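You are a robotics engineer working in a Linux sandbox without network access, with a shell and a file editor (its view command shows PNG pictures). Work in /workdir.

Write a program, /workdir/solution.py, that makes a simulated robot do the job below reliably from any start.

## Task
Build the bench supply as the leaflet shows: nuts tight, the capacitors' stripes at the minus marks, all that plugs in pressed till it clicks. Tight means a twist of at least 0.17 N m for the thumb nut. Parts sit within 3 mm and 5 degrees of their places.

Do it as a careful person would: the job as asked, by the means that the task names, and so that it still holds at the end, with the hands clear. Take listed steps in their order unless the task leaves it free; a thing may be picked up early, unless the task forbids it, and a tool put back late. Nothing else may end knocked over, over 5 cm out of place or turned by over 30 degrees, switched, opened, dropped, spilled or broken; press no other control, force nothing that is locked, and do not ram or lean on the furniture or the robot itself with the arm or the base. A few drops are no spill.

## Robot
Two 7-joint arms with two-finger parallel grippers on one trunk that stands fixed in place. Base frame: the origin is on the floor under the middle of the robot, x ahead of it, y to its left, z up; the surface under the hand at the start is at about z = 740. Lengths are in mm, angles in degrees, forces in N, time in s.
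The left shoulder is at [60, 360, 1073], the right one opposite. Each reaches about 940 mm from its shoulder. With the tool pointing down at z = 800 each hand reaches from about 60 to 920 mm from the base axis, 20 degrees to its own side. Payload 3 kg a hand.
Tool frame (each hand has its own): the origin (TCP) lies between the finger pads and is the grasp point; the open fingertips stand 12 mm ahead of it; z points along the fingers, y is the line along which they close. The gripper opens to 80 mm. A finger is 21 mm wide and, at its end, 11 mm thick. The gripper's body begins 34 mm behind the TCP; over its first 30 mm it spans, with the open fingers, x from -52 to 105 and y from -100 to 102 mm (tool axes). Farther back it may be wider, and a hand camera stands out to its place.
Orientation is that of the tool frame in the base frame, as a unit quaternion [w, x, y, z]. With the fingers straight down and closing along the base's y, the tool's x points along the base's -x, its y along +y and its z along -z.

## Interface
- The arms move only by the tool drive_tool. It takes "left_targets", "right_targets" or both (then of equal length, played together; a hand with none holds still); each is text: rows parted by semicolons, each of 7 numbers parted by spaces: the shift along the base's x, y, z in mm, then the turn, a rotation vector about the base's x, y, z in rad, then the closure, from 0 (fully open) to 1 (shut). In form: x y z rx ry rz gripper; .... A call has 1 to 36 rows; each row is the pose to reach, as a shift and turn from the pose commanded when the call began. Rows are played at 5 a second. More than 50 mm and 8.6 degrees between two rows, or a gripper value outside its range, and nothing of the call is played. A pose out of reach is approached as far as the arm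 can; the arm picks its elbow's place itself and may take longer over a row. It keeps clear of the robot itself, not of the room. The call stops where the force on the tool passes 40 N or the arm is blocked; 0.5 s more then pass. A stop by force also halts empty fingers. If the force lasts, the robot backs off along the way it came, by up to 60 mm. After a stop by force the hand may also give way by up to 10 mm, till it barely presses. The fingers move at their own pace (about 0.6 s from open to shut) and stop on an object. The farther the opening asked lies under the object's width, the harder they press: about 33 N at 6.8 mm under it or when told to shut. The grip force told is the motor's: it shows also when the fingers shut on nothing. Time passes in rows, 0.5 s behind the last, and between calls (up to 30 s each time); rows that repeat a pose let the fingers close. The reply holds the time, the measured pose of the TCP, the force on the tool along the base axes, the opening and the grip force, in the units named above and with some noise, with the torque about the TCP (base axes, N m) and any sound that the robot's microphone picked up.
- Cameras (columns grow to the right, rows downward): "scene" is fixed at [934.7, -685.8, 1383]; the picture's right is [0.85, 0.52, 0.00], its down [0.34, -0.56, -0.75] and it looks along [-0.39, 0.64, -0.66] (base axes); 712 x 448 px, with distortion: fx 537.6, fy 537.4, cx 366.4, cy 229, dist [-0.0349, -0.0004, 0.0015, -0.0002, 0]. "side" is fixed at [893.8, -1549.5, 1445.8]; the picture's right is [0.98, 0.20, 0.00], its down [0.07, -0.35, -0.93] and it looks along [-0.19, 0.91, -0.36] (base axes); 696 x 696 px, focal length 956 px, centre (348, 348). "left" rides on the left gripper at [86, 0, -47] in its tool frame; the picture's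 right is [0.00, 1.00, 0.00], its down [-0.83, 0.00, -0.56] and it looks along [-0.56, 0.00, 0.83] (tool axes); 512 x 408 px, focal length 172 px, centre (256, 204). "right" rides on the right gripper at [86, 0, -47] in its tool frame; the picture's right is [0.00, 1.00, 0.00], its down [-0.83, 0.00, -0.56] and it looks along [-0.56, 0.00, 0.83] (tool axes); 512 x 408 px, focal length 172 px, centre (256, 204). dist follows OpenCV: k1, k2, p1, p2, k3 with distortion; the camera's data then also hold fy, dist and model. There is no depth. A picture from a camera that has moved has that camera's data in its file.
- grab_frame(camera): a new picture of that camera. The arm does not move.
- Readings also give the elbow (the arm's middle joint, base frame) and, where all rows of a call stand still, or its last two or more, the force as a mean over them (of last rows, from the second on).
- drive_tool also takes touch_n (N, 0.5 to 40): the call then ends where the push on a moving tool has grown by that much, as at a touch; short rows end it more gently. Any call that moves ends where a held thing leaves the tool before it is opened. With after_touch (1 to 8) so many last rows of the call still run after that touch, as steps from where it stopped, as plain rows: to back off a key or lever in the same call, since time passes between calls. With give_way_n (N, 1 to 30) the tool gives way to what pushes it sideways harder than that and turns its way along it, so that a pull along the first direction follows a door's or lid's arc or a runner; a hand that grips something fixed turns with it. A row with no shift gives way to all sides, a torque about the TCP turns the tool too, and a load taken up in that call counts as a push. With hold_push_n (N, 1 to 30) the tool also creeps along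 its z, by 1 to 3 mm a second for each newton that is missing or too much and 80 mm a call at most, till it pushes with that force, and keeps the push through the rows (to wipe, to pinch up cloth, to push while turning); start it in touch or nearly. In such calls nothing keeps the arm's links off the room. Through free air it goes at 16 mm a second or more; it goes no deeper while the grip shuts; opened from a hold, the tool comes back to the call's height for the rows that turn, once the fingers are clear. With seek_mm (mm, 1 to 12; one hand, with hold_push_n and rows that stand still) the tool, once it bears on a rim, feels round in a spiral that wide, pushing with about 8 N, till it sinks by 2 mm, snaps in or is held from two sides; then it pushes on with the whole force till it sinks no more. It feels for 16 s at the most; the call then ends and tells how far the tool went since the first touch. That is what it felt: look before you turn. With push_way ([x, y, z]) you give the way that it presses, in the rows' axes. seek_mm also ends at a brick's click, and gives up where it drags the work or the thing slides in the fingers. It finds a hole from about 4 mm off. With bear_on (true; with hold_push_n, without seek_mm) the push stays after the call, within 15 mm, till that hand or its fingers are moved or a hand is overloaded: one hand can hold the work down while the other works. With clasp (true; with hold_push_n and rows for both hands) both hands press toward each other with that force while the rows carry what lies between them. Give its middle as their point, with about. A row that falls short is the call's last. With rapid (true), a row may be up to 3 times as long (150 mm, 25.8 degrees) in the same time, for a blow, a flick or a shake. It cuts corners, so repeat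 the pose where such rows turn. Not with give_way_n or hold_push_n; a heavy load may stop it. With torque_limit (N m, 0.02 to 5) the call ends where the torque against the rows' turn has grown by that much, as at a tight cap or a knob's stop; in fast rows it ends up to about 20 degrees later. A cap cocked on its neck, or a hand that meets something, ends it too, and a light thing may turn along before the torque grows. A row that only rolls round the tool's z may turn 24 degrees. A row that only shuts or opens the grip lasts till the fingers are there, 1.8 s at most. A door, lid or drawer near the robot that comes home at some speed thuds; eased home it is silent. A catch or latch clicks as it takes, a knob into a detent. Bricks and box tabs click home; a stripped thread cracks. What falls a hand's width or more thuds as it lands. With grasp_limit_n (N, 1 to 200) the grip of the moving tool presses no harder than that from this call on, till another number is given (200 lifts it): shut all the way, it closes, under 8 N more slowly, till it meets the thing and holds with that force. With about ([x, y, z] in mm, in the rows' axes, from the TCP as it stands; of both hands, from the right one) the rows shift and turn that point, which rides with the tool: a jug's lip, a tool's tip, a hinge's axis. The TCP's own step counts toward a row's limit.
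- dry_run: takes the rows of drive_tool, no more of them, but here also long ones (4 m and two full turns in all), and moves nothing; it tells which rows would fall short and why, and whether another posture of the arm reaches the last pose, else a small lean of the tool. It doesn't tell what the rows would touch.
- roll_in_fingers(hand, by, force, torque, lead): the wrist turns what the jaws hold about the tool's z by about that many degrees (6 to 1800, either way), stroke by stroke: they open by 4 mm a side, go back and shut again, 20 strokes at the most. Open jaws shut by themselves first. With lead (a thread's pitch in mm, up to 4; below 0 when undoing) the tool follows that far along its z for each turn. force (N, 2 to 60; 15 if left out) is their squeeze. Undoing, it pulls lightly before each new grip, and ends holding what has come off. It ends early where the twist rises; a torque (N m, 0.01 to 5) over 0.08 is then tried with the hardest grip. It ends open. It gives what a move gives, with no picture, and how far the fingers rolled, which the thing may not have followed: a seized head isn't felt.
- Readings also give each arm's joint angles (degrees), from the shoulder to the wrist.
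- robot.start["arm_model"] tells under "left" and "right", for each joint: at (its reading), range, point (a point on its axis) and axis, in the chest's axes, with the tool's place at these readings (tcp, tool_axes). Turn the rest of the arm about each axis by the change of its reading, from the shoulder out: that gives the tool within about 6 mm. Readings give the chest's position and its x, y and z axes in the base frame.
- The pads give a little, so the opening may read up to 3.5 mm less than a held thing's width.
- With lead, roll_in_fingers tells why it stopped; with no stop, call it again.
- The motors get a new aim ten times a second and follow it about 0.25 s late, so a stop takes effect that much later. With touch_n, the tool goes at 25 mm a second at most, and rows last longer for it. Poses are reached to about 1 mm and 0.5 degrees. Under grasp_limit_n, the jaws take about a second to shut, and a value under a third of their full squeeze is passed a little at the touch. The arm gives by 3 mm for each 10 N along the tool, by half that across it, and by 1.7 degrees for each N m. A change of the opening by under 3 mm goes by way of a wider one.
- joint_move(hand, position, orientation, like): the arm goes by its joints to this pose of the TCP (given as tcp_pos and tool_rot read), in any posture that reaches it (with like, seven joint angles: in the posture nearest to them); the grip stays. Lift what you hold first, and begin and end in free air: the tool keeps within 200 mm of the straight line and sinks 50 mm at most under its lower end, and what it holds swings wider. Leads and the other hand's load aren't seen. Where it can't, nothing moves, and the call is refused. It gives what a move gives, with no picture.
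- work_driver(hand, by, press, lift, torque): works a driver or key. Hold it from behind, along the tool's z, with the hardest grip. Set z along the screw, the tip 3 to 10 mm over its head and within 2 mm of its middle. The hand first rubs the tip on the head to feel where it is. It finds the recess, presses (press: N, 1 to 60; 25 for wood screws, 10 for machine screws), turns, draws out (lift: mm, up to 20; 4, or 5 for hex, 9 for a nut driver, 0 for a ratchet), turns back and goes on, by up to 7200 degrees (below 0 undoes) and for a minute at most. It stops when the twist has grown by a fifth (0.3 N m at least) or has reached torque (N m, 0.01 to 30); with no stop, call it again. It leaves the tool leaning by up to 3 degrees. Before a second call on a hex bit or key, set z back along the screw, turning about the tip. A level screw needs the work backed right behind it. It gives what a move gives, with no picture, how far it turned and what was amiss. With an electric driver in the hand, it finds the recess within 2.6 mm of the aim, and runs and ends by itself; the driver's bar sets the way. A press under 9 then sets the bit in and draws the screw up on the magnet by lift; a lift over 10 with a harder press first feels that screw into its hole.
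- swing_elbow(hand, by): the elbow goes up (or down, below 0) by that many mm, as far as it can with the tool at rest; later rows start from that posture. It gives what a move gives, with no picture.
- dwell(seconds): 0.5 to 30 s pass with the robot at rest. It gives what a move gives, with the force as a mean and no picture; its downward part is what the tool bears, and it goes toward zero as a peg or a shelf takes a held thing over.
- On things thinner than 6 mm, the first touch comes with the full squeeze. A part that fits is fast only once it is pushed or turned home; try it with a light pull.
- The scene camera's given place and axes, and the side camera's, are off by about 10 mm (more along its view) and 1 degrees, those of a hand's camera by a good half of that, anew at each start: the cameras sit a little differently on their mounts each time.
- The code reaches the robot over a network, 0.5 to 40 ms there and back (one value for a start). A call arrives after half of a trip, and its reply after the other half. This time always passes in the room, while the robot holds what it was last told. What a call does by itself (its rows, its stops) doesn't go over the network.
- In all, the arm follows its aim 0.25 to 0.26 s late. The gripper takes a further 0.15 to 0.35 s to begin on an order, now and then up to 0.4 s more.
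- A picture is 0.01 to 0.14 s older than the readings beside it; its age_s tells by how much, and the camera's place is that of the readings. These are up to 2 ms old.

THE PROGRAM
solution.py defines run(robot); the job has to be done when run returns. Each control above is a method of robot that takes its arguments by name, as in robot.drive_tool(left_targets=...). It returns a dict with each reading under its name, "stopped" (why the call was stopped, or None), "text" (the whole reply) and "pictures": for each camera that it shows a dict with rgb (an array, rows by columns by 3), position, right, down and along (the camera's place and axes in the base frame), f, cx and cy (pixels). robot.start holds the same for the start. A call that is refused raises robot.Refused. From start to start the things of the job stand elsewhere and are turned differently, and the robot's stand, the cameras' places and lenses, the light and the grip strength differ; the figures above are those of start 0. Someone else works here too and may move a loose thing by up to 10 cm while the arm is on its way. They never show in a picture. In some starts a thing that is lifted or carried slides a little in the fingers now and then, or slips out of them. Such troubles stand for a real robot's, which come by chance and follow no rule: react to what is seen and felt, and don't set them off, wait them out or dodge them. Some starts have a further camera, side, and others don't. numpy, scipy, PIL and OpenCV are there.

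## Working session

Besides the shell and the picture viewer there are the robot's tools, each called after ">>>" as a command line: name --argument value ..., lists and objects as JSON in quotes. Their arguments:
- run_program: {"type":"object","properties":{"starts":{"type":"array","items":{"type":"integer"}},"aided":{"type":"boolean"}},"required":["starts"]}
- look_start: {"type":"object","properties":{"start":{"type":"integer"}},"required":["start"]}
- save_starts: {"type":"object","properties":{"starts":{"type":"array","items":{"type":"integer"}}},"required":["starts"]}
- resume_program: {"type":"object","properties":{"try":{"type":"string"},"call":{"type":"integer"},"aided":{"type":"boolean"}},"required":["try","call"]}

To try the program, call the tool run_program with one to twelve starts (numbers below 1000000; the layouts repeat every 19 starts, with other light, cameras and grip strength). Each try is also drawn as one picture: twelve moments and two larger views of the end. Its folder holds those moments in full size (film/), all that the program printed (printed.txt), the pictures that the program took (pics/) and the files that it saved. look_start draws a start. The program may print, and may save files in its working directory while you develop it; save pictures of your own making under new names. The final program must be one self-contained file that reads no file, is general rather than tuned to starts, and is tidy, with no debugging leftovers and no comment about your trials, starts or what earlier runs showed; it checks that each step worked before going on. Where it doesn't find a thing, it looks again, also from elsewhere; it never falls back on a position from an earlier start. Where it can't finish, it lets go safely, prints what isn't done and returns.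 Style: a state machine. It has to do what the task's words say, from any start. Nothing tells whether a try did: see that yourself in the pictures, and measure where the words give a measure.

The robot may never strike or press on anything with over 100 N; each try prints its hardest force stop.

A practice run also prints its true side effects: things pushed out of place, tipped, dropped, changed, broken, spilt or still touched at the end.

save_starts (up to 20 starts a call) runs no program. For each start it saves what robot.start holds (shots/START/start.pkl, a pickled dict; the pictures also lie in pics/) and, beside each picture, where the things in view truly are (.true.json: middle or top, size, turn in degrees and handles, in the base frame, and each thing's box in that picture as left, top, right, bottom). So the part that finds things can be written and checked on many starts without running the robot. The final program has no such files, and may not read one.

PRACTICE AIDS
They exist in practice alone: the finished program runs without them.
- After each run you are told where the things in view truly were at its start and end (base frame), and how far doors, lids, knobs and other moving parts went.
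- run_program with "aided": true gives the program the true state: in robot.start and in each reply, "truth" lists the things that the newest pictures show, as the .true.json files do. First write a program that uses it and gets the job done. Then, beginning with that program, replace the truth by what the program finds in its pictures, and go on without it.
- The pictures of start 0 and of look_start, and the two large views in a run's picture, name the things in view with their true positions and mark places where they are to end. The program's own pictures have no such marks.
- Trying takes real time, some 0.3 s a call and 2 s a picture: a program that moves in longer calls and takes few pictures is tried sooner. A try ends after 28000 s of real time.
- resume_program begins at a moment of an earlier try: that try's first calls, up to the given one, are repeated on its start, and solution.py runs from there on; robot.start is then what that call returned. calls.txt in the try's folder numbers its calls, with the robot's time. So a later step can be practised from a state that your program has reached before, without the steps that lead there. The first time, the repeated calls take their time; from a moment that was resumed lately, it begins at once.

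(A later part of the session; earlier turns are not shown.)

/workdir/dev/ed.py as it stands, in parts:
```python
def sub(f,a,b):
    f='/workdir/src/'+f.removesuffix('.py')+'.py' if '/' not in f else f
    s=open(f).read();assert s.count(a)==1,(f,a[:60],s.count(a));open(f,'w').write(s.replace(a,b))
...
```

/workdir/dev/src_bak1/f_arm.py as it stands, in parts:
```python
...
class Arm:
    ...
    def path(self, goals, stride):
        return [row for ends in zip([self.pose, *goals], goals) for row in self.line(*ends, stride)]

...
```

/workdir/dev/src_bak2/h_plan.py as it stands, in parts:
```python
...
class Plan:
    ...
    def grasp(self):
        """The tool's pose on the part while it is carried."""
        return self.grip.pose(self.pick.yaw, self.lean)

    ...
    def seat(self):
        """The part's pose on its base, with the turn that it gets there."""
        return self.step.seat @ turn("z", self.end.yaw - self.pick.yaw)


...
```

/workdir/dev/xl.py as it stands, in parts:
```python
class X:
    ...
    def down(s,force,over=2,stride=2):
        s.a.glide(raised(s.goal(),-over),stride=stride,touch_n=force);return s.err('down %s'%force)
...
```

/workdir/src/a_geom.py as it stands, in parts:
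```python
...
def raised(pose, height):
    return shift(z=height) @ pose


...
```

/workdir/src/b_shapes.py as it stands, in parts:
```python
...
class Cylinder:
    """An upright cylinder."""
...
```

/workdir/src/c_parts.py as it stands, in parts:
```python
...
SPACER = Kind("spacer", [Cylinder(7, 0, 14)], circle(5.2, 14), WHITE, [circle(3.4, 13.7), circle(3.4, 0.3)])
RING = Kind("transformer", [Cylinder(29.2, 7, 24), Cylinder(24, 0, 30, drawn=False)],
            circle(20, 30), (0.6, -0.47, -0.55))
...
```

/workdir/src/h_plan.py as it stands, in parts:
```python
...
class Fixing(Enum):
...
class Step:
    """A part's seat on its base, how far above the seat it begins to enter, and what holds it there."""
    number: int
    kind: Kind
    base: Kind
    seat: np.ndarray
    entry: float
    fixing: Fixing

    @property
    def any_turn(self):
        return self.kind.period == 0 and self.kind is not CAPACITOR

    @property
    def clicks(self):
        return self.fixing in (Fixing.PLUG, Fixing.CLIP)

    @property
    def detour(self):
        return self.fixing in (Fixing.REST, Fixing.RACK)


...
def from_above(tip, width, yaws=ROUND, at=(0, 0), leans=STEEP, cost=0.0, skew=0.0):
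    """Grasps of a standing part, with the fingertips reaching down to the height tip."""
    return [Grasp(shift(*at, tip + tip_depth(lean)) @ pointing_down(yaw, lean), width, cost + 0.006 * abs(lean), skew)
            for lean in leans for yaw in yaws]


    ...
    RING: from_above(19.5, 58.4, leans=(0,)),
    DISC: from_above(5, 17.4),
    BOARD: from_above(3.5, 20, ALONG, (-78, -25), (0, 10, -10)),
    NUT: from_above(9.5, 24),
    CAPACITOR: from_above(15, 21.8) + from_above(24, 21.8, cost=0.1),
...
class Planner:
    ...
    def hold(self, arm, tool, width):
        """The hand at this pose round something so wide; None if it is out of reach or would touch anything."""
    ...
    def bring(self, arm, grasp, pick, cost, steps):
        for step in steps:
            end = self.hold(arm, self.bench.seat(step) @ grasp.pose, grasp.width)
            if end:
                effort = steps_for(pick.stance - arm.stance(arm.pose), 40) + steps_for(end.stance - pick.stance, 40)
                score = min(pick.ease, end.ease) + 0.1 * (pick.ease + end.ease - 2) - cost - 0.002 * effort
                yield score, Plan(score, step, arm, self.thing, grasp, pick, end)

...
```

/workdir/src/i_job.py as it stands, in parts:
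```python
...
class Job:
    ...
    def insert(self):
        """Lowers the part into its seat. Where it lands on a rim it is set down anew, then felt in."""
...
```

```bash
cd /workdir && for f in k f r; do echo == $f; cat /tmp/$f.txt; done; cat dev/e28.py; cat /tmp/bash_jobs.1000/2ae8f3a0c2a2/stdout
```

```text
== k
== f
30
old 0.7506086708517354
0 0.58 0.63 0.66 0.67 0.62 0.59 0.57
1 0.61 0.66 0.67 0.67 0.63 0.60 0.60
2 0.59 0.65 0.68 0.67 0.62 0.58 0.55
3 0.61 0.65 0.69 0.68 0.63 0.60 0.60
4 0.70 0.69 0.69 0.69 0.71 0.74 0.78
[12.   40.55 40.55 18.05  8.5 ]
0 0.73 0.76 0.77 0.78 0.77 0.74 0.71
1 0.74 0.76 0.77 0.78 0.78 0.78 0.78
2 0.75 0.77 0.79 0.78 0.78 0.77 0.74
3 0.72 0.74 0.76 0.79 0.78 0.77 0.75
4 0.73 0.75 0.77 0.79 0.78 0.77 0.76
[12.   41.25 40.34 18.05  8.5 ]
== r
40
old 0.7056171705132124
0 0.38 0.49 0.54 0.52 0.49 0.43 0.38
1 0.54 0.52 0.53 0.54 0.54 0.54 0.55
2 0.61 0.61 0.56 0.55 0.53 0.52 0.52
3 0.64 0.62 0.62 0.61 0.60 0.60 0.62
4 0.85 0.85 0.85 0.64 0.64 0.64 0.63
[28.75  8.5  22.5  10.5  29.55]
0 0.71 0.79 0.83 0.85 0.86 0.84 0.80
1 0.85 0.86 0.86 0.86 0.85 0.83 0.78
2 0.81 0.85 0.86 0.86 0.85 0.82 0.77
3 0.86 0.86 0.86 0.86 0.86 0.86 0.86
4 0.86 0.86 0.86 0.86 0.63 0.63 0.63
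[28.96  8.29 22.5  11.2  29.55]
exec(open('/workdir/dev/inhand.py').read())
runs=[os.path.basename(r) for a in('028','031') for r in sorted(glob.glob(f'runs/{a}_*'))]
D=[e for r in runs for e in inhand(r)]
def ring(r,x,z):
    c=circle(r,x);return c[:,[2,0,1,5,3,4]]+(0,0,z,0,0,0)
def knob(x):
    R,lo,mid,r,hi=x;return Kind('k',[Cylinder(R,lo,mid),Cylinder(r,mid,hi)],circle(6,hi),RED_KNOB.colour,[circle(3.5,lo)])
def fan(x):
    a,b,h,R,r=x;return Kind('f',[Box((a,b),0,h)],FAN.face,BLACK,[ring(q,s*a/2,h/2) for q in(R,r) for s in(-1,1)],180)
def trafo(x):
    R,lo,hi,r,z=x;return Kind('t',[Cylinder(R,lo,hi),Cylinder(24,0,30,drawn=False)],RING.face,RING.colour,[circle(r,z)])
mk,x,kinds={'knob':(knob,[10.1,.5,12.5,9.3,16.8],(RED_KNOB,BLUE_KNOB)),'fan':(fan,[12,41,41,18.5,7],(FAN,)),'ring':(trafo,[29.2,7,24,12,30],(RING,))}[sys.argv[1]]
C=[(p,v) for k,p,v,v0,p0,lean in D if k in kinds]+[(p0,v0) for k,p,v,v0,p0,lean in D if k in kinds];print(len(C))
def score(k): return np.mean([fit(k,p,[v],(),(1.5,1.5,.2,0,0,2 if k.period else 0),reaches=(2,1.5,1.5))[1] for p,v in C])
print('old',score(kinds[0]));x=np.array(x,float)
for it in range(2):
  for i in range(len(x)):
    res=[]
    for d in np.array((-1,-.6,-.3,0,.3,.6,1))*(1.5 if it==0 else .7):
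        y=x.copy();y[i]+=d;res.append((score(mk(y)),d))
    print(i,' '.join('%.2f'%r[0] for r in res));x[i]+=max(res)[1]
  print(x)
30
old 0.7506086708517354
0 0.58 0.63 0.66 0.67 0.62 0.59 0.57
1 0.61 0.66 0.67 0.67 0.63 0.60 0.60
2 0.59 0.65 0.68 0.67 0.62 0.58 0.55
3 0.61 0.65 0.69 0.68 0.63 0.60 0.60
4 0.70 0.69 0.69 0.69 0.71 0.74 0.78
[12.   40.55 40.55 18.05  8.5 ]
0 0.73 0.76 0.77 0.78 0.77 0.74 0.71
1 0.74 0.76 0.77 0.78 0.78 0.78 0.78
2 0.75 0.77 0.79 0.78 0.78 0.77 0.74
3 0.72 0.74 0.76 0.79 0.78 0.77 0.75
4 0.73 0.75 0.77 0.79 0.78 0.77 0.76
[12.   41.25 40.34 18.05  8.5 ]
40
old 0.7056171705132124
0 0.38 0.49 0.54 0.52 0.49 0.43 0.38
1 0.54 0.52 0.53 0.54 0.54 0.54 0.55
2 0.61 0.61 0.56 0.55 0.53 0.52 0.52
3 0.64 0.62 0.62 0.61 0.60 0.60 0.62
4 0.85 0.85 0.85 0.64 0.64 0.64 0.63
[28.75  8.5  22.5  10.5  29.55]
0 0.71 0.79 0.83 0.85 0.86 0.84 0.80
1 0.85 0.86 0.86 0.86 0.85 0.83 0.78
2 0.81 0.85 0.86 0.86 0.85 0.82 0.77
3 0.86 0.86 0.86 0.86 0.86 0.86 0.86
4 0.86 0.86 0.86 0.86 0.63 0.63 0.63
[28.96  8.29 22.5  11.2  29.55]
```

```bash
cd /workdir && cat dev/off.py dev/e23.py dev/e24.py dev/x40.py dev/trace.py dev/hook.py dev/mk.py dev/dl.sh
```

```text
import glob,sys,os,json
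sys.path.insert(0,'/workdir/dev')
for _f in sorted(glob.glob('/workdir/src/*.py')): exec(compile(open(_f).read(),_f,'exec'))
exec(open('/workdir/dev/hook.py').read())
from mont import mont
def loadview(f,mount=None):
    d=pickle.load(open(f,'rb'))
    if 'told' in d:
        T=d['told'];v=View(dict(rgb=d['rgb'],f=d['f'],cx=256,cy=204,position=T[:3,3],right=T[:3,0],down=T[:3,1],along=T[:3,2]),d['tool'],d['opening'],inverse(T)@d['pose'] if mount is None else mount,d.get('bench',np.zeros(3)))
    else:
        w,x,y,z=d['rot'];T=shift(*d['tcp']);T[:3,:3]=Rotation.from_quat([x,y,z,w]).as_matrix();v=View(d,T,d.get('opening') or 80,mount,np.zeros(3))
    v.name=os.path.basename(f)[:-4];return v
def oldviews(d):
    V={}
    for h in('left','right'):
        x=np.load(f'{d}/cal_{h}.npy');V[h]=[loadview(f,shift(*x[:3])@spin(x[3:])) for f in sorted(glob.glob(f'{d}/v*_{h}.pkl'))]
    return V
def W(run,n,mount=None): return loadview(glob.glob(f'/workdir/runs/{run}/w{n:03d}_*.pkl')[0],mount)
def show(run,ns,cols=3,k=1,crop=None):
    ims=[]
    for n in ns:
        v=W(run,n);im=v.rgb[::-1,::-1,::-1]
        if crop: im=im[crop[1]:crop[3],crop[0]:crop[2]]
        im=cv2.resize(im,None,fx=k,fy=k,interpolation=cv2.INTER_CUBIC);cv2.putText(im,v.name,(3,14),0,.5,(0,255,255),1);ims.append(im)
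    mont(ims,cols,'/workdir/dev/a.png')
KINDS={v.name:v for v in list(globals().values()) if isinstance(v,Kind)}
def ortho(V,F,half,z,step=1.0,things=()):
    A=Area(V,F,half,step);P=A.points(z).astype(np.float32);tot=0;ws=1e-9
    for v in V:
        px=v.project(P);w=(v.worth(P)*v.shows(px))**2;tot=tot+v.sample(px)*w[...,None]*np.exp(5-v.bench_colour[2])**(1 if v.bench_colour[2] else 0);ws=ws+w
    im=(tot/ws[...,None]).clip(0,255).astype(np.uint8)[...,::-1].copy()
    for t in things:
        for p in carry(inverse(F)@t.pose,t.kind.outline[:,:3]): cv2.circle(im,(int(round((p[0]+half[0])/step)),int(round((p[1]+half[1])/step))),0,(255,0,255),-1)
    return im[::-1].copy()
def fmt2(T): return '[%.1f %.1f %.1f | yaw %.1f tilt %.1f]'%(T[0,3],T[1,3],T[2,3]-TABLE,yaw_of(T),tilt_of(T))
exec(open('/workdir/dev/off.py').read())
def case(f):
    d=pickle.load(open(f,'rb'));run=os.path.dirname(f)
    V=[loadview(f'{run}/{n}.pkl') for n in d['views']];T=[Thing(KINDS[n],p) for n,p in d['things']]
    return d,KINDS[d['kind']],V,T
if __name__=='__main__':
  for f in sys.argv[1:]:
    d,k,V,T=case(f)
    p,q=find_anyhow(k,V,d['target'],d['reach'],T,d.get('hint',T[0].pose))
    print(f,k.name,'was',fmt2(d['pose']),'%.2f'%d['q'],'now',fmt2(p),'%.2f'%q, 'in chassis',(inverse(T[0].pose)@p)[:3,3].round())
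    m=k.core.mean(0)
    for way in (0,180):
        pp,qq=settle(k,p@shift(*m)@turn('x',way)@shift(*-m),V,T)
        print('   ',way,fmt2(pp),'%.2f'%qq,evidence(k,pp,V,T))
exec(open('/workdir/dev/e23.py').read().split("if __name__")[0])
ims=[]
for f in sys.argv[1:]:
    d,k,V,T=case(f)
    p=d['pose'] if os.environ.get('OLD') else find_anyhow(k,V,d['target'],d['reach'],T,d.get('hint',T[0].pose))[0]
    for v in V:
        c=v.project(carry(p,k.middle));r=int(k.span*v.focal/np.linalg.norm(v.eye-carry(p,k.middle))*1.7)+4
        s=300/(2*r);M=np.array([[s,0,150-s*c[0]],[0,s,150-s*c[1]]]);im=cv2.warpAffine(v.rgb[...,::-1],M,(300,300),flags=cv2.INTER_CUBIC)
        for a in edge_pixels(v,k,p,T)[1]: cv2.circle(im,tuple((M@np.r_[a[:2],1]).round().astype(int).tolist()),1,(255,0,255),-1)
        im=im[::-1,::-1].copy();cv2.putText(im,v.name,(3,14),0,.5,(0,255,255),1);ims.append(im)
mont(ims,4,'/workdir/dev/a.png')
# practice only: lets parts fall in mid-carry to exercise the recovery; nuts are not tightened
CAP=globals().get('CAP2',4200)
DROP_P=globals().get('DROP_P',{RING:.0,BOARD:.0,PANEL:.5,SPACER:.5,DISC:.7})
_st=dict(n=None,t0=0,dropped=False,noway=0,gone=[],rng=None)
_carry=Job.carry;_choose=Job.choose;_finish=Job.finish
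def carry2(j):
    s=_st;step=j.plan.step;arm=j.arm
    if s['rng'] is None: s['rng']=np.random.default_rng(int(abs(j.robot.start['left_tcp_pos'][0]*10)+j.arms[0].mount[0,3]*1000+50000))
    rng=s['rng']
    if s['n']!=len(j.todo): s.update(n=len(j.todo),dropped=rng.random()>DROP_P.get(step.kind,1),noway=0,t0=j.robot.t,did=False)
    if not s['dropped']:
        s['dropped']=s['did']=True;s['t0']=j.robot.t
        rows=j.bench.route(arm,raised(j.goal(),step.entry+20),j.plan.thing,arm.held)
        k=int(min(rng.integers(2,11),len(rows)-2));rows=rows[:k+4]
        kw=arm.rows(rows);key=next(iter(kw));R=kw[key].split('; ')
        R=R[:k]+[' '.join(r.split()[:6]+['%.3f'%closure_for(j.plan.grasp.width+14)]) for r in R[k:]]
        arm.read(j.robot.drive_tool(**{key:'; '.join(R)}));arm.closure=closure_for(j.plan.grasp.width+14)
        log('!! DROP',step.kind.name,'row',k,'at',(arm.pose@arm.held)[:3,3].round())
        raise Slip('test drop')
    return _carry(j)
def skip(j,why):
    s=_st;step=j.todo[0];log('!! FAIL',step.kind.name,why,'%.0f s'%(j.robot.t-s['t0']))
    if step.kind in(SPACER,BOARD,PANEL,RING): return _finish(j)
    j.todo.pop(0);b=j.bench
    if not b.missing():
        t=j.located if j.located in b.things else b.loose(step.kind)[0];t.base=b.chassis
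    else: b.things.append(Thing(step.kind,b.last_pose(step.kind) if why!='lost' else shift(-500,0,0),b.chassis))
    j.located,j.blocked,j.setbacks=None,[],0;j.sounds.clear();s.update(n=None,t0=j.robot.t,noway=0)
    return State.CHOOSE
def choose2(j):
    s=_st
    if j.todo and s['n']==len(j.todo) and s.get('did'):
        if j.robot.t-s['t0']>520: return skip(j,'time')
        if s['noway']>=NOWAY: return skip(j,'noway')
        if j.setbacks>MOST_SETBACKS: return skip(j,'setbacks')
    try: return _choose(j)
    except Trouble as e:
        s['noway']+='no way' in str(e);raise
NOWAY=globals().get('NOWAY',1)
_locate=Job.locate
def locate2(j):
    r=_locate(j)
    return skip(j,'lost') if r is State.FINISH else r
_tick=Job.tick_off
def tick2(j,t):
    if _st.get('did') and _st['n']==len(j.todo): log('!! OK',t.kind.name,'%.0f s'%(j.robot.t-_st['t0']),'setbacks',j.setbacks)
    return _tick(j,t)
def fasten2(j):
    j.arm.held=None;return State.RELEASE
Job.carry=carry2;Job.choose=choose2;Job.locate=locate2;Job.tick_off=tick2;Job.fasten=fasten2
PLACES=4
import builtins
def print(*a,**k):
    if 'file' in k: builtins.print(*a,**k)
def dump_state(j,f):
    b=j.bench;pickle.dump(dict(key=j.robot.start['left_tcp_pos'],things=[(t.kind.name,t.pose,b.things.index(t.base) if t.base else None) for t in b.things],leaflet=b.leaflet,outline=b.outline,holes=[(t.kind.name,t.pose) for t in b.holes],seen={k.name:p for k,p in b.last_seen.items()},mounts={a.side:a.mount for a in j.arms},colours={a.side:a.bench_colour for a in j.arms},todo=len(j.todo),arm=j.arm.side,plugged=[b.things.index(t) for t in j.plugged],sounds=list(j.sounds)),open(f,'wb'))
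def load_state(j,S):
    K={v.name:v for v in globals().values() if isinstance(v,Kind)};T=[Thing(K[n],p) for n,p,_ in S['things']]
    for t,(_,_,i) in zip(T,S['things']): t.base=None if i is None else T[i]
    b=j.bench=Bench(T[0]);b.things=T;b.leaflet=S['leaflet'];b.outline=S['outline'];b.holes=[Thing(K[n],p) for n,p in S['holes']];b.last_seen={K[n]:p for n,p in S['seen'].items()};j.todo=j.todo[len(j.todo)-S['todo']:]
    j.plugged=[T[i] for i in S['plugged']];j.sounds+=S['sounds']
    for a in j.arms: a.mount=S['mounts'][a.side];a.bench_colour=S['colours'][a.side]
    j.arms.sort(key=lambda a:a.side!=S['arm'])
def plan_text(j,p):
    g=p.grasp;return '%s %s %s score %.2f ease %.2f/%.2f w %.0f skew %d z %.0f lean %.0f->%.0f bank %.0f yaw %.0f->%.0f open %d/%d cost %.2f %s'%(p.thing.kind.name,p.step.fixing.name,p.arm.side,p.score,p.pick.ease,p.end.ease,g.width,g.skew,g.pose[2,3],p.pick.stance[4],p.end.stance[4],p.pick.stance[5],p.pick.stance[3],p.end.stance[3],round(p.pick.opening),round(p.end.opening),g.cost,fmt2(p.thing.pose))
def fmt2(T): return '[%.1f %.1f %.1f | yaw %.1f tilt %.1f]'%(T[0,3],T[1,3],T[2,3]-TABLE,yaw_of(T),tilt_of(T))
def _wrap_state(name):
    f=getattr(Job,name)
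    def g(self,*a):
        t0=time.process_time()
        if self.robot.t>globals().get('CAP',1500) and name=='choose': log('!! CAP');return State.FINISH
        log('>>',name,self.todo[0].kind.name if self.todo else '')
        try: r=f(self,*a)
        except Exception as e: log('!! TROUBLE',name,repr(e));raise
        if name in('choose','recover') and self.plan and r in(State.PICK,State.CARRY): log('plan',plan_text(self,self.plan),'cpu %.0f'%(time.process_time()-t0))
        if name=='survey':
            log('stock',[(t.kind.name,fmt(t.pose)) for t in self.bench.things if t.base is None],'missing',[k.name for k in self.bench.missing()],'cpu %.0f'%(time.process_time()-t0),'call',self.robot.n)
        if name=='locate' and self.located: log('judge located',self.located.kind.name,fmt2(self.located.pose))
        if name in('survey','check'): dump_state(self,'st_%03d.pkl'%self.robot.n)
        return r
    setattr(Job,name,g)
for _s in State:
    if _s is not State.DONE: _wrap_state(_s.value)
import sys
_fit=fit
def fit(kind,pose,views,others=(),freedom=None,axes=None,**k):
    p,q=_fit(kind,pose,views,others,freedom,axes,**k);who=sys._getframe(1).f_code.co_name
    if who.startswith(('check','follow')) or who=='<genexpr>' and sys._getframe(2).f_code.co_name=='check_hold':
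        A=axes if axes is not None else pose;d=(carry(p,kind.middle)-carry(pose,kind.middle))@A[:3,:3];r=np.degrees(twist(pose,p))@A[:3,:3]
        log('fit',who.replace('<genexpr>','check_slid'),kind.name,d.round(1),r.round(1),'%.2f'%q)
    return p,q
_judge=judge
def judge(kind,pose,views,others):
    p,q=_judge(kind,pose,views,others);who=sys._getframe(1).f_code.co_name
    if who in('pick','check'): log('judge',who,kind.name,(inverse(pose)@p)[:3,3].round(1),'%.1f'%wrap(yaw_of(p)-yaw_of(pose)),'%.2f'%q)
    return p,q
_anyhow=find_anyhow
def find_anyhow(kind,views,target,reach,others,hint):
    t0=time.process_time();p,q=_anyhow(kind,views,target,reach,others,hint);log('judge anyhow',kind.name,[v.name[:4] for v in views],target.round(),reach,fmt2(p),carry(p,kind.middle).round(),'%.2f'%q,'cpu %.0f'%(time.process_time()-t0))
    pickle.dump(dict(kind=kind.name,views=[v.name for v in views],target=target,reach=reach,hint=hint,things=[(t.kind.name,t.pose) for t in others],pose=p,q=q),open('any_%s.pkl'%views[0].name[:4],'wb'));return p,q
_drive=Arm.drive;_job=[None]
def _drive2(self,*a,**k):
    r=_drive(self,*a,**k);j=_job[0]
    if j and self.held is not None and j.plan and ('touch_n' in k or 'hold_push_n' in k):
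        S=j.bench.seat(j.plan.step);e=self.pose@self.held;log('      err',((e-S)[:3,3]@turn('z',yaw_of(j.bench.chassis.pose))[:3,:3]).round(1),(np.degrees(twist(S,e))@S[:3,:3]).round(1))
    return r
Arm.drive=_drive2
def make_job(robot):
    j=_job[0]=Job(Spy(robot))
    near=[S for S in globals().get('STATES',[]) if np.linalg.norm(np.array(S['key'])-robot.start['left_tcp_pos'])<2 or robot.start['time']>1]
    if near:
        load_state(j,near[0]);j.survey=lambda:State.CHOOSE
        if robot.start['time']<1:
            j.arms[1].swing(j.arms[1].home,HOME_POSTURE);j.unwind()
    return j
_hp=Bench.hiding_places
Bench.hiding_places=lambda s,k:_hp(s,k)[:globals().get('PLACES',6)]
def run(robot):
    j=make_job(robot);j.run();log('END',len(j.todo),j.sounds)
import pickle, time, os
def log(*a): print(*a,file=open('log.txt','a'))
def fmt(T): return '[%.1f %.1f %.1f | yaw %.1f tilt %.1f]'%(T[0,3],T[1,3],T[2,3]-TABLE,yaw_of(T if T[2,2]>0 else T@turn('y',180)),tilt_of(T if T[2,2]>0 else T@turn('y',180)))
import re
class Spy:
    def __init__(s,r): s.r=r;s.start=r.start;s.Refused=r.Refused;s.n=0;s.t=0;s.truth=r.start.get('truth')
    def __getattr__(s,k):
        f=getattr(s.r,k)
        def g(**kw):
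            rep=f(**kw)
            if k!='dry_run': s.n+=1
            s.t=rep.get('time',s.t)
            if rep.get('truth'): s.truth=rep['truth']
            if k=='grab_frame': return rep
            h=kw.get('hand') or ('left' if 'left_targets' in kw else 'right' if 'right_targets' in kw else None)
            o={a:b for a,b in kw.items() if not a.endswith('targets') and a!='hand'}
            ex=[l for l in rep['text'].split('\n') if not re.match(r'(time|left|right|chest)[ _:]',l)]
            rows=kw.get(f'{h}_targets','').split(';')
            if h and 'time' in rep:
                print(h,rep[h+'_tcp_pos'],rep[h+'_tool_rot'],rep[h+'_joint angles'],rep[h+'_elbow'],file=open('joints.txt','a'))
                p=rep[h+'_tcp_pos'];log('   #%d t=%.0f %s %s n=%d last=%s %s -> %.1f %.1f %.1f F%s M%s op %.1f g %.0f %s'%(s.n,rep['time'],k[:5],h[0],len(rows),[round(float(v),1) for v in rows[-1].split()[:3]],o or '',p[0],p[1],p[2]-TABLE,rep[h+'_wrist_force'],rep[h+'_moment'],rep[h+'_opening'],rep[h+'_grasp_force'],' / '.join(ex)))
            else: log('   #%d'%s.n,k,o,rep['text'].replace('\n',' / ')[:400])
            return rep
        return g
_look=Arm.look;_cnt=[0]
def _look2(self):
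    v=_look(self);_cnt[0]+=1;v.name='w%03d_%s'%(_cnt[0],self.side)
    pickle.dump(dict(rgb=v.rgb,told=v.told,tool=v.tool,opening=v.opening,pose=v.pose,f=v.focal,bench=v.bench_colour,truth=self.robot.truth if hasattr(self.robot,'n') else None),open(v.name+'.pkl','wb'));log('   look',v.name);return v
Arm.look=_look2
def overlay(v,things,name=None,others=(),k=4):
    px=np.vstack([edge_pixels(v,t.kind,t.pose,[o for o in list(things)+list(others) if o is not t])[1] for t in things])
    if not len(px): return
    lo=np.maximum(px.min(0)-14,0).astype(int);hi=(px.max(0)+14).astype(int);k=min(500/(hi-lo)[0],400/(hi-lo)[1])
    im=cv2.resize(v.rgb[lo[1]:hi[1],lo[0]:hi[0],::-1],None,fx=k,fy=k,interpolation=cv2.INTER_CUBIC)
    for a in px: cv2.circle(im,tuple(((a-lo+.5)*k-.5).round().astype(int).tolist()),1,(255,0,255),-1)
    im=im[::-1,::-1].copy()
    if name: cv2.putText(im,name,(3,14),0,.5,(0,255,255),1);cv2.imwrite('o_%s.png'%name,im)
    return im
def B(u,w,z): return np.array([(u+w)*.70711,(w-u)*.70711,z])
TR={'supply chassis':('CHASSIS',0),'ring transformer':('RING',0),'clamp disc':('DISC',0),'board spacer':('SPACER',0),'regulator board':('BOARD',12),'cooling fan':('FAN',0),'thumb nut':('NUT',0),'smoothing capacitor':('CAPACITOR',11),'square rectifier':('RECTIFIER',11),'cube relay':('RELAY',32),'fuse carrier':('FUSE',32),'heat sink':('SINK',32)}
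def from_truth(tr): return [Thing(globals()[TR[t['name']][0]],placed(*t['centre'][:2],TABLE+TR[t['name']][1],t['yaw'])) for t in tr if t['name'] in TR]
import sys,glob,base64,zlib,pickle,re
s=''.join(open(f).read() for f in sorted(glob.glob('/workdir/src/*.py')))
S=[]
for a in sys.argv[1:]:
    if a.endswith('.pkl'):
        d=pickle.load(open(a,'rb'))
        if 'key' not in d: d['key']=pickle.load(open('/workdir/shots/%s/start.pkl'%re.search(r'start(\d+)',a)[1],'rb'))['left_tcp_pos']
        S.append(d)
    else: s+='\n'+open(f'/workdir/dev/{a}.py').read()
if S: s+='\nimport base64,zlib,pickle\nSTATES=pickle.loads(zlib.decompress(base64.b64decode(%r)))\n'%base64.b64encode(zlib.compress(pickle.dumps(S)))
open('/workdir/solution.py','w').write(s.rstrip()+'\n')
#!/bin/bash
# drop test summary: only the steps with a drop
for r in "$@"; do echo "== $r"; awk '/^!! DROP/{p=1} p&&/^!!|^plan|^judge (anyhow|located)/{print} /^!! (OK|FAIL)/{p=0}' $r/log.txt | grep -v "test drop" | sed -e "s/'//g" -e 's/judge anyhow [a-z ]*\[\(w[0-9]*\)[^]]*\] \[[^]]*\]/  any \1/' -e 's/judge located.*//' -e 's/ cpu [0-9]*//' -e 's/^plan [a-z ]*\([A-Z]\)/  plan \1/' -e 's/ skew 0//' -e 's/TROUBLE \([a-z_]*\) Trouble/T \1/' | grep . | cut -c1-${W:-175}; done
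```

```bash
cd /workdir && (OMP_NUM_THREADS=1 timeout 1500 python3 dev/e28.py knob > /tmp/k.txt 2>&1 &) ; cat dev/e26.py; OMP_NUM_THREADS=1 python3 dev/e26.py 026 028 031 | tail -40; ls runs | tail -20
```

```text
import re,glob,sys,numpy as np,collections
ev=collections.defaultdict(list);N=collections.Counter()
for r in sorted(sum([glob.glob(f'runs/{a}_start*') for a in sys.argv[1:]],[])):
    L=open(r+'/log.txt').read().split('\n');plan=None;out=[]
    for i,l in enumerate(L):
        if l.startswith('plan'): plan=l
        if l.startswith('>> carry'):
            kind=l[9:];blk=[]
            for m in L[i+1:]:
                if m.startswith('>> '): break
                blk.append(m)
            if any('DROP' in m for m in blk): continue
            N[kind]+=1;z=re.search(r'w \d+ skew \S+ z \S+ lean \S+',plan)[0]
            if any('Slip' in m for m in blk):
                row=[re.search(r'n=(\d+).*stopped in row (\d+)',m) for m in blk if 'left the tool' in m]
                out.append(f'DROP {kind} {z} {[x.groups() for x in row if x]}');ev[kind].append('D');continue
            f=[(np.array(re.search(r'\[([^]]*)\]',m)[1].split(),float),float(m.split()[-1])) for m in blk if 'check_slid' in m]
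            if len(f)==3:
                k=int(np.argmax([q for _,q in f]));s=3*k-f[k][0][2]
                if abs(s)>2.2: out.append(f'slide {s:.1f} {kind} {z} q {[q for _,q in f]}');ev[kind].append(round(s,1))
    if out: print(r);[print('    ',o) for o in out]
for k in N: print(k,N[k],[str(e) for e in ev[k]])
runs/028_start35
     DROP red knob w 20 skew 0 z 18 lean -24->-24 [('23', '9')]
runs/028_start37
     slide 6.0 fan w 12 skew -24 z 43 lean -45->-45 q [0.29, 0.43, 0.45]
     slide 3.0 fan w 41 skew 0 z 36 lean 0->0 q [0.13, 0.31, 0.11]
     slide 3.1 fan w 41 skew 0 z 19 lean -0->-30 q [0.28, 0.42, 0.19]
runs/028_start41
     DROP thumb nut w 24 skew 0 z 22 lean 0->0 [('10', '7')]
     slide 2.6 meter w 43 skew 0 z 33 lean 17->17 q [0.42, 0.64, 0.32]
runs/031_start39
     DROP relay w 26 skew 0 z 17 lean 0->0 [('14', '14')]
     slide 6.8 fan w 12 skew -24 z 43 lean -38->-38 q [0.45, 0.52, 0.56]
     slide 4.6 fan w 41 skew 0 z 36 lean 0->0 q [0.63, 0.67, 0.91]
runs/031_start46
     slide 2.7 fan w 12 skew -24 z 43 lean -48->-48 q [0.29, 0.53, 0.53]
runs/031_start50
     slide 3.5 red knob w 20 skew 0 z 23 lean 17->17 q [0.53, 0.66, 0.35]
runs/031_start53
     slide 8.6 blue knob w 20 skew 0 z 22 lean -48->-48 q [0.62, 0.67, 0.88]
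runs/031_start55
     DROP fan w 41 skew 0 z 36 lean 0->0 [('17', '17')]
runs/031_start56
     slide 6.4 fan w 12 skew -24 z 43 lean -48->-48 q [0.53, 0.47, 0.59]
runs/031_start60
     slide 6.8 blue knob w 20 skew 0 z 23 lean -43->-43 q [0.51, 0.59, 0.69]
spacer 59 []
transformer 28 ['2.3', '2.5', '3.1', '2.5', '2.8']
board 28 []
clamp disc 28 []
thumb nut 86 ['D', 'D', 'D', 'D']
capacitor 54 []
relay 28 ['D']
rectifier 27 []
fuse carrier 27 []
heat sink 27 ['3.7']
fan 51 ['3.9', '3.3', '4.4', '2.5', '6.0', '3.0', '3.1', '6.8', '4.6', '2.7', 'D', '6.4']
panel 26 ['6.0']
meter 26 ['2.6']
red knob 27 ['D', '3.5']
blue knob 27 ['5.0', '8.6', '6.8']
028_start33
028_start34
028_start35
028_start36
028_start37
028_start41
029_start32
030_start32
031_start39
031_start45
031_start46
031_start50
031_start53
031_start55
031_start56
031_start60
032_start100
032_start101
032_start102
032_start103
```

```bash
cd /workdir && W=200 dev/dl.sh runs/032_start*
```

```text
== runs/032_start100
!! DROP clamp disc row 10 at [595.  38. 828.]
  any w040 90 [528.9 52.6 12.1 | yaw 0.0 tilt 180.0] [529.  53. 746.] 0.57
  any w044 30 [528.7 52.7 12.0 | yaw -9.5 tilt 180.0] [529.  53. 746.] 0.57
!! T choose(there is no way to take the clamp disc)
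!! FAIL clamp disc noway 47 s
!! DROP thumb nut row 6 at [512.   9. 802.]
  any w049 90 [480.3 87.8 4.7 | yaw -51.6 tilt 51.5] [477.  93. 750.] 0.77
  any w053 30 [480.5 87.7 5.2 | yaw -51.2 tilt 51.5] [477.  92. 750.] 0.86
  plan REST left score 0.61 ease 1.00/1.00 w 24 z 22 lean -0->-30 bank -0 yaw -51->-60 open 36/36 cost 0.00 [480.5 87.7 5.2 | yaw -51.2 tilt 51.5]
  any w058 90 [413.7 56.7 -0.0 | yaw -111.1 tilt 0.0] [414.  57. 748.] 0.78
  plan SCREW left score 0.98 ease 1.00/1.00 w 24 z 22 lean 0->0 bank 0 yaw -181->-146 open 36/36 cost 0.00 [413.7 56.7 0.0 | yaw -111.1 tilt 0.0]
!! OK thumb nut 147 s setbacks 2
== runs/032_start101
!! DROP spacer row 5 at [497.  -3. 800.]
  any w020 90 [500.9 11.2 9.1 | yaw -45.8 tilt 0.0] [501.  11. 756.] 0.86
  plan STACK left score 1.00 ease 1.00/1.00 w 14 z 15 lean 0->0 bank 0 yaw 64->64 open 26/26 cost 0.00 [500.9 11.2 9.1 | yaw -45.8 tilt 0.0]
!! OK spacer 54 s setbacks 1
!! DROP spacer row 6 at [552. -14. 778.]
  any w027 90 [523.4 39.1 22.8 | yaw -5.4 tilt 180.0] [523.  39. 756.] 0.82
  any w031 30 [523.4 39.2 9.1 | yaw -55.4 tilt 0.0] [523.  39. 756.] 0.76
  plan STACK left score 0.92 ease 1.00/1.00 w 14 z 17 lean 10->10 bank 0 yaw 35->44 open 26/26 cost 0.06 [523.4 39.2 9.1 | yaw -55.4 tilt 0.0]
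!! OK spacer 77 s setbacks 1
!! DROP clamp disc row 3 at [518.  43. 803.]
  any w044 90 [473.6 44.0 -0.1 | yaw 0.3 tilt 0.0] [474.  44. 746.] 0.81
  any w048 30 [473.6 44.2 0.1 | yaw -130.5 tilt 0.0] [474.  44. 746.] 0.77
  plan STACK left score 0.96 ease 1.00/1.00 w 17 z 17 lean 0->0 bank 0 yaw -61->-76 open 29/29 cost 0.00 [473.6 44.2 0.0 | yaw -130.5 tilt 0.0]
!! OK clamp disc 83 s setbacks 1
!! DROP thumb nut row 4 at [497.   3. 792.]
  any w055 90 [489.6 40.5 0.2 | yaw 0.2 tilt 0.0] [490.  41. 748.] 0.74
  any w059 30 [489.8 40.7 0.0 | yaw 0.5 tilt 0.0] [490.  41. 748.] 0.77
  plan SCREW right score 0.78 ease 1.00/1.00 w 24 z 25 lean -24->-24 bank 0 yaw 130->64 open 36/36 cost 0.14 [489.8 40.7 0.0 | yaw 0.5 tilt 0.0]
!! OK thumb nut 91 s setbacks 1
!! DROP thumb nut row 9 at [565. -64. 791.]
  any w065 90 [535.5 26.2 24.3 | yaw 0.0 tilt 180.0] [536.  26. 757.] 0.74
  any w069 30 [535.6 26.1 24.2 | yaw -90.0 tilt 180.0] [536.  26. 756.] 0.85
  plan REST right score -1.95 ease -0.06/1.00 w 24 z -0 lean 0->0 bank -0 yaw 203->210 open 32/36 cost 0.01 [535.6 26.1 24.2 | yaw -90.0 tilt 180.0]
  any w074 90 [426.0 100.3 15.7 | yaw -90.0 tilt 180.0] [426. 100. 748.] 0.81
  plan REST right score -0.13 ease 1.00/0.63 w 24 z -3 lean -39->31 bank -0 yaw -44->-30 open 36/36 cost 0.23 [426.0 100.3 15.7 | yaw -90.0 tilt 180.0]
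  any w079 90 [406.9 105.7 5.1 | yaw 152.9 tilt 51.5] [412. 103. 750.] 0.90
  plan SCREW left score 0.84 ease 1.00/1.00 w 24 z 21 lean -30->22 bank -0 yaw -27->-46 open 36/36 cost 0.09 [406.9 105.7 5.1 | yaw 152.9 tilt 51.5]
!! TROUBLE carry Slip(the part has slipped out of the fingers)
  any w083 90 [459.1 47.7 10.9 | yaw 1.0 tilt 90.0] [467.  50. 751.] 0.73
  any w087 30 [458.9 47.9 10.9 | yaw -0.2 tilt 90.0] [466.  50. 751.] 0.77
  plan REST left score 0.17 ease 0.92/1.00 w 24 z 12 lean -30->-30 bank 0 yaw -165->-150 open 32/36 cost 0.09 [458.9 47.9 10.9 | yaw -0.2 tilt 90.0]
  any w092 90 [419.4 94.9 11.0 | yaw -78.4 tilt 90.0] [426.  99. 751.] 0.76
  plan REST left score 0.49 ease 1.00/1.00 w 24 z 15 lean -39->25 bank -0 yaw 30->30 open 36/36 cost 0.12 [419.4 94.9 11.0 | yaw -78.4 tilt 90.0]
  any w097 90 [417.0 95.2 0.2 | yaw -70.8 tilt 0.0] [417.  95. 748.] 0.79
  plan SCREW left score 0.98 ease 1.00/1.00 w 24 z 22 lean 0->0 bank 0 yaw -221->-196 open 36/36 cost 0.00 [417.0 95.2 0.0 | yaw -70.8 tilt 0.0]
!! OK thumb nut 419 s setbacks 6
!! DROP thumb nut row 6 at [533.  95. 790.]
  any w103 90 [510.5 124.9 0.3 | yaw 0.2 tilt 0.0] [510. 125. 748.] 0.74
  any w107 30 [510.5 124.9 0.1 | yaw -89.5 tilt 0.0] [510. 125. 748.] 0.72
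  plan SCREW left score 0.99 ease 1.00/1.00 w 24 z 22 lean 0->0 bank 0 yaw -210->-206 open 36/36 cost 0.00 [510.5 124.9 0.0 | yaw -89.5 tilt 0.0]
!! OK thumb nut 74 s setbacks 1
!! DROP capacitor row 3 at [ 662. -199.  781.]
  any w113 90 [749.8 -295.0 22.0 | yaw -16.9 tilt 90.0] [ 740. -285.  762.] 0.66
  any w117 30 [749.3 -294.7 21.3 | yaw 5.0 tilt 90.0] [ 740. -285.  761.] 0.67
!! T choose(there is no way to take the capacitor)
!! FAIL capacitor noway 44 s
!! DROP capacitor row 2 at [ 714. -252.  788.]
  any w122 90 [799.1 -160.7 25.6 | yaw 172.9 tilt 93.8] [ 801. -174.  765.] 0.22
  any w126 90 [754.5 -221.3 30.4 | yaw 0.0 tilt 0.0] [ 755. -221.  784.] 0.37
  any w130 30 [751.6 -292.7 21.4 | yaw -143.3 tilt 90.0] [ 742. -282.  761.] 0.47
  any w134 90 [731.9 -254.5 28.3 | yaw 107.2 tilt 90.0] [ 732. -241.  768.] 0.22
  any w138 90 [675.5 -259.0 9.7 | yaw -180.0 tilt 0.0] [ 676. -259.  763.] 0.19
!! FAIL capacitor lost 112 s
!! DROP relay row 6 at [589. -95. 800.]
  any w143 90 [647.6 -129.2 16.5 | yaw -40.6 tilt 46.5] [ 644. -126.  762.] 0.93
  any w147 30 [646.9 -129.0 15.5 | yaw 139.0 tilt 41.3] [ 643. -126.  761.] 0.89
  plan PLUG right score 0.93 ease 1.00/1.00 w 26 z 19 lean 0->41 bank -0 yaw 139->134 open 38/38 cost 0.00 [646.9 -129.0 15.5 | yaw -41.0 tilt 41.3]
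!! OK relay 84 s setbacks 1
== runs/032_start102
!! DROP clamp disc row 7 at [548.  24. 830.]
  any w040 90 [493.8 9.0 22.4 | yaw -104.0 tilt 180.0] [494.   9. 756.] 0.48
  any w044 30 [494.3 9.3 22.1 | yaw -166.0 tilt 180.0] [494.   9. 756.] 0.49
  any w048 90 [494.6 9.5 23.4 | yaw -32.5 tilt 159.7] [493.   8. 758.] 0.44
  any w052 30 [494.1 9.4 22.0 | yaw 108.4 tilt 180.0] [494.   9. 756.] 0.44
  any w056 90 [494.2 17.3 33.4 | yaw 0.0 tilt 5.2] [494.  17. 779.] 0.25
  any w060 90 [508.1 -125.4 21.3 | yaw -47.3 tilt 133.3] [ 511. -122.  757.] 0.42
  any w064 30 [535.9 -107.9 22.6 | yaw -128.3 tilt 74.7] [ 540. -104.  764.] 0.25
!! FAIL clamp disc lost 153 s
!! DROP thumb nut row 8 at [468. -18. 803.]
  any w069 90 [468.7 -18.5 31.1 | yaw 179.2 tilt 0.0] [469. -18. 779.] 0.41
  any w073 30 [466.3 -17.0 31.2 | yaw -71.1 tilt 13.1] [468. -18. 779.] 0.55
  plan SCREW left score 0.97 ease 1.00/1.00 w 24 z 22 lean -11->0 bank 6 yaw -2->42 open 36/36 cost 0.00 [466.3 -17.0 31.2 | yaw -71.1 tilt 13.1]
!! OK thumb nut 75 s setbacks 1
== runs/032_start103
!! DROP spacer row 5 at [516.  49. 776.]
  any w023 90 [494.7 100.3 0.3 | yaw 41.2 tilt 0.0] [495. 100. 747.] 0.79
  any w027 30 [494.4 100.7 0.1 | yaw -159.0 tilt 0.0] [494. 101. 747.] 0.85
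  plan STACK left score 0.92 ease 1.00/1.00 w 14 z 17 lean -10->-10 bank 0 yaw -189->-220 open 26/26 cost 0.06 [494.4 100.7 0.0 | yaw -159.0 tilt 0.0]
!! OK spacer 84 s setbacks 1
!! DROP clamp disc row 2 at [498.  35. 791.]
  any w040 90 [428.8 28.1 -0.1 | yaw 166.7 tilt 0.0] [429.  28. 746.] 0.72
  any w044 30 [428.8 28.0 0.3 | yaw -12.5 tilt 0.0] [429.  28. 746.] 0.76
  plan STACK left score 0.99 ease 1.00/1.00 w 17 z 17 lean 0->0 bank 0 yaw -223->-220 open 29/29 cost 0.00 [428.8 28.0 0.0 | yaw -12.5 tilt 0.0]
!! OK clamp disc 74 s setbacks 1
!! DROP thumb nut row 6 at [482.   3. 801.]
  any w051 90 [474.7 47.8 15.7 | yaw 63.4 tilt 180.0] [475.  48. 748.] 0.78
  any w055 30 [474.6 47.8 16.2 | yaw -90.0 tilt 180.0] [475.  48. 748.] 0.70
  plan REST right score -0.16 ease 0.70/1.00 w 24 z -3 lean -46->25 bank 0 yaw 124->240 open 36/36 cost 0.28 [474.6 47.8 16.2 | yaw -90.0 tilt 180.0]
  any w060 90 [427.3 72.1 5.5 | yaw -83.2 tilt 51.9] [424.  67. 750.] 0.63
  plan REST right score 0.60 ease 1.00/1.00 w 24 z 22 lean -0->-30 bank 0 yaw 61->60 open 36/36 cost 0.00 [427.3 72.1 5.5 | yaw -83.2 tilt 51.9]
  any w065 90 [415.8 60.0 -0.9 | yaw 68.8 tilt 0.0] [416.  60. 747.] 0.64
  plan SCREW right score 0.99 ease 1.00/1.00 w 24 z 22 lean 0->0 bank 0 yaw 229->230 open 36/36 cost 0.00 [415.8 60.0 0.0 | yaw 68.8 tilt 0.0]
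!! OK thumb nut 217 s setbacks 3
!! DROP thumb nut row 7 at [526. -19. 792.]
  any w071 90 [485.0 46.4 -0.6 | yaw -0.1 tilt 0.0] [485.  46. 747.] 0.63
  any w075 30 [485.6 46.2 0.3 | yaw -73.4 tilt 0.0] [486.  46. 748.] 0.73
  plan SCREW right score 0.82 ease 1.00/1.00 w 24 z 25 lean -24->-24 bank 0 yaw 127->150 open 36/36 cost 0.14 [485.6 46.2 0.0 | yaw -73.4 tilt 0.0]
!! OK thumb nut 77 s setbacks 1
!! DROP thumb nut row 9 at [547.  52. 818.]
  any w081 90 [517.5 74.2 -0.6 | yaw -172.6 tilt 5.7] [518.  74. 747.] 0.63
  any w085 30 [518.6 73.7 -0.1 | yaw -9.1 tilt 0.0] [519.  74. 748.] 0.75
  plan SCREW right score 0.83 ease 1.00/1.00 w 24 z 25 lean -24->-24 bank 0 yaw 131->130 open 36/36 cost 0.14 [518.6 73.7 0.0 | yaw -9.1 tilt 0.0]
!! OK thumb nut 80 s setbacks 1
!! DROP capacitor row 9 at [559. -84. 799.]
  any w091 90 [612.9 -136.5 18.7 | yaw 145.2 tilt 90.0] [ 621. -147.  759.] 0.57
  any w095 30 [612.5 -135.9 17.9 | yaw 156.6 tilt 90.0] [ 621. -147.  758.] 0.64
  any w099 90 [584.6 -60.3 13.5 | yaw -0.0 tilt 5.5] [585. -59. 767.] 0.23
  any w103 90 [518.9 -24.2 33.1 | yaw 0.0 tilt 0.0] [519. -24. 787.] 0.17
  any w107 90 [612.0 -136.0 19.5 | yaw -70.4 tilt 92.9] [ 620. -147.  759.] 0.60
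  any w111 30 [612.4 -136.0 17.6 | yaw -158.7 tilt 90.0] [ 621. -147.  758.] 0.62
!! FAIL capacitor lost 134 s
!! DROP capacitor row 2 at [ 704. -254.  781.]
  any w116 90 [613.2 -134.6 19.6 | yaw 142.3 tilt 90.0] [ 621. -146.  760.] 0.57
  any w120 30 [612.0 -136.3 17.7 | yaw 112.4 tilt 90.0] [ 621. -147.  758.] 0.67
!! T choose(there is no way to take the capacitor)
!! FAIL capacitor noway 43 s
!! DROP relay row 10 at [564. -95. 799.]
  any w125 90 [556.2 -84.4 43.3 | yaw 130.9 tilt 90.0] [551. -79. 783.] 0.56
  plan REST right score 0.55 ease 1.00/1.00 w 26 z 13 lean 15->-39 bank 0 yaw -49->-60 open 38/38 cost 0.05 [556.2 -84.4 43.3 | yaw -49.1 tilt 90.0]
  any w130 90 [432.9 128.2 4.7 | yaw 120.4 tilt 41.3] [430. 132. 750.] 0.49
  any w134 30 [432.7 128.0 5.6 | yaw 121.2 tilt 41.3] [430. 132. 751.] 0.54
  plan PLUG right score 0.94 ease 1.00/1.00 w 26 z 19 lean -0->41 bank -0 yaw 121->130 open 38/38 cost 0.00 [432.7 128.0 5.6 | yaw -58.8 tilt 41.3]
!! OK relay 138 s setbacks 2
```

```bash
cd /workdir && cat dev/ed.py dev/d6.py dev/d3.py dev/all19.sh; cp -r src dev/src_bak9; python3 - <<'E'
import sys;sys.path.insert(0,'dev')
from ed import *
sub('c_parts.py','Cylinder(29.2, 7, 24), Cylinder(24, 0, 30','Cylinder(29.1, 8.3, 22.5), Cylinder(24, 0, 30')
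sub('h_plan.py','DISC: from_above(5, 17.4),','DISC: from_above(3.8, 17.4),')
sub('h_plan.py','NUT: from_above(9.5, 24),','NUT: from_above(4.5, 24) + from_above(9.5, 24, cost=0.2),')
sub('h_plan.py','''            end = self.hold(arm, self.bench.seat(step) @ grasp.pose, grasp.width)
''','''            end = self.hold(arm, raised(self.bench.seat(step), step.thread) @ grasp.pose, grasp.width)
''')
sub('h_plan.py','''    @property
    def clicks(self):''','''    @property
    def thread(self):
        """How far above its seat the part stops when it is set down."""
        return 6.0 if self.fixing is Fixing.SCREW else 0.0

    @property
    def clicks(self):''')
E
cat /tmp/k.txt
```

```text
def sub(f,a,b):
    f='/workdir/src/'+f.removesuffix('.py')+'.py' if '/' not in f else f
    s=open(f).read();assert s.count(a)==1,(f,a[:60],s.count(a));open(f,'w').write(s.replace(a,b))
def cut(f,a,b,new):
    "replace from the start of a up to (not including) b"
    f='/workdir/src/'+f.removesuffix('.py')+'.py' if '/' not in f else f
    s=open(f).read();assert s.count(a)==1,(f,a[:60],s.count(a));i=s.index(a);j=s.index(b,i) if b else len(s);open(f,'w').write(s[:i]+new+s[j:])
# details of plans for a kind over layouts: d6.py kindname files...
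exec(open('/workdir/dev/d3.py').read().split("if __name__")[0])
name=sys.argv[1]
for f in sys.argv[2:]:
    j=job(f);b=j.bench
    while j.todo:
        if not j.todo[0].kind.name.startswith(name):
            t=b.loose(j.todo[0].kind)[0];t.pose=b.seat(j.todo[0]);j.tick_off(t);continue
        try: j.choose()
        except Trouble: print(f,'NONE');break
        p=j.plan;a=p.arm;T=p.approach
        print(f[7:-4],plan_text(j,p))
        for nm,T,w in(('pick',p.approach,p.pick.opening),('end',b.seat(p.step)@p.grasp.pose,p.end.opening)):
            print('     ',nm,'reach %.0f turn %.0f bend %.0f'%(a.spare_reach(T),a.spare_turn(T),a.spare_bend(T)),[(t.kind.name,round(g,1)) for t in b.others(p.thing) for g in[b.room(a,T,w,t.skin(),12.)] if g<9])
        do(j)
        if not j.todo or not j.todo[0].kind.name.startswith(name): break
# offline planner over all steps
exec(open('/workdir/dev/off.py').read())
log=lambda *a:None
exec(open('/workdir/dev/trace.py').read())
class R:
    start=pickle.load(open('shots/1/start.pkl','rb'));Refused=KeyError;t=0
    def dry_run(**k): return dict(text='')
def _use(s,a):
    if a is not s.arm: s.arm.pose=s.arm.home;s.arms=s.arms[::-1];a.pose=a.ready
Job.use=_use;Job.unwind=lambda s:None
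def job(f):
    j=Job(R);load_state(j,pickle.load(open(f,'rb')))
    for a in j.arms: a.pose=a.home
    return j
def short(p): return '%s%s %s%.2f%s%s%s'%(p.step.fixing.name+'-' if p.step.detour else '',p.thing.kind.name[:4],p.arm.side[0],p.score,'/%.0f'%p.pick.stance[4] if abs(p.pick.stance[4])>.1 else '','>%.0f'%p.end.stance[4] if abs(p.end.stance[4]-p.pick.stance[4])>1 else '','w%d'%p.grasp.width if p.thing.kind in(FAN,PANEL) else '')
def do(j,check=False):
    p=j.plan;t=p.thing;b=j.bench;a=p.arm;o=''
    if check:
        a.opening=p.pick.opening;rows=b.route(a,drawn_back(p.approach,45));a.pose=raised(t.pose@p.grasp.pose,8+t.kind.pins);a.opening=p.grasp.width
        rows2=b.route(a,raised(b.seat(p.step)@p.grasp.pose,p.step.entry+20),t,inverse(p.grasp.pose))
        assert all(distance(x,y)<49 and angle(x,y)<8.6 for R_ in(rows,rows2) for x,y in zip(R_,R_[1:]))
        o='[%d %d: %s]'%(len(rows),len(rows2),' '.join('%d'%(carry(r@inverse(p.grasp.pose),t.kind.skin)[:,2].min()-TABLE) for r in rows2))
    t.pose=b.seat(p.step);a.pose=raised(t.pose@p.grasp.pose,40)
    if p.step.fixing is Fixing.REST: t.pose=tipped(t.kind,t.pose,a.pose[:3,1])
    if p.step.fixing is Fixing.RACK: t.pose[2,3]-=t.kind.pins-p.step.entry
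    if not p.step.detour: j.tick_off(t)
    return o
if __name__=='__main__':
  for f in sys.argv[1:]:
    j=job(f);b=j.bench;o=[];t0=time.time()
    while j.todo and len(o)<30:
        st=j.todo[0];t1=time.time()
        try: j.choose()
        except Trouble: o.append('%s NONE'%st.kind.name[:4]);break
        o.append(short(j.plan)+('(%ds)'%(time.time()-t1) if time.time()-t1>8 else '')+do(j,os.environ.get('ROUTE')))
    print(f[7:-4],'%.0fs'%(time.time()-t0),('\n' if os.environ.get('ROUTE') else '; ').join(o),flush=True)
export OMP_NUM_THREADS=1; cd /workdir; (python3 dev/d3.py dev/st/{0..9}.pkl > /tmp/a1 2>&1 &  python3 dev/d3.py dev/st/{10..18}.pkl > /tmp/a2 2>&1; wait); cat /tmp/a1 /tmp/a2 | python3 -c "
import sys,re
for l in sys.stdin:
    h,_,r=l.partition('s ');print(h,[(i,x.strip()) for i,x in enumerate(r.split(';')) if not re.search(r' [lr]0\.[6789]|tran l0.0|capa r0.5',x) or '-' in x.split()[0]])"
68
old 0.8138215404528173
0 0.61 0.65 0.68 0.70 0.74 0.68 0.57
1 0.70 0.70 0.72 0.74 0.72 0.70 0.69
2 0.72 0.73 0.74 0.74 0.73 0.71 0.70
3 0.54 0.63 0.72 0.74 0.71 0.71 0.66
4 0.65 0.67 0.70 0.74 0.73 0.69 0.66
[10.55  0.5  12.05  9.3  16.8 ]
0 0.70 0.72 0.74 0.74 0.72 0.68 0.61
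1 0.71 0.73 0.74 0.74 0.74 0.73 0.72
2 0.73 0.73 0.74 0.74 0.74 0.74 0.73
3 0.66 0.72 0.74 0.74 0.73 0.70 0.70
4 0.67 0.70 0.73 0.74 0.73 0.72 0.70
[10.55  0.29 11.84  9.09 16.8 ]
```

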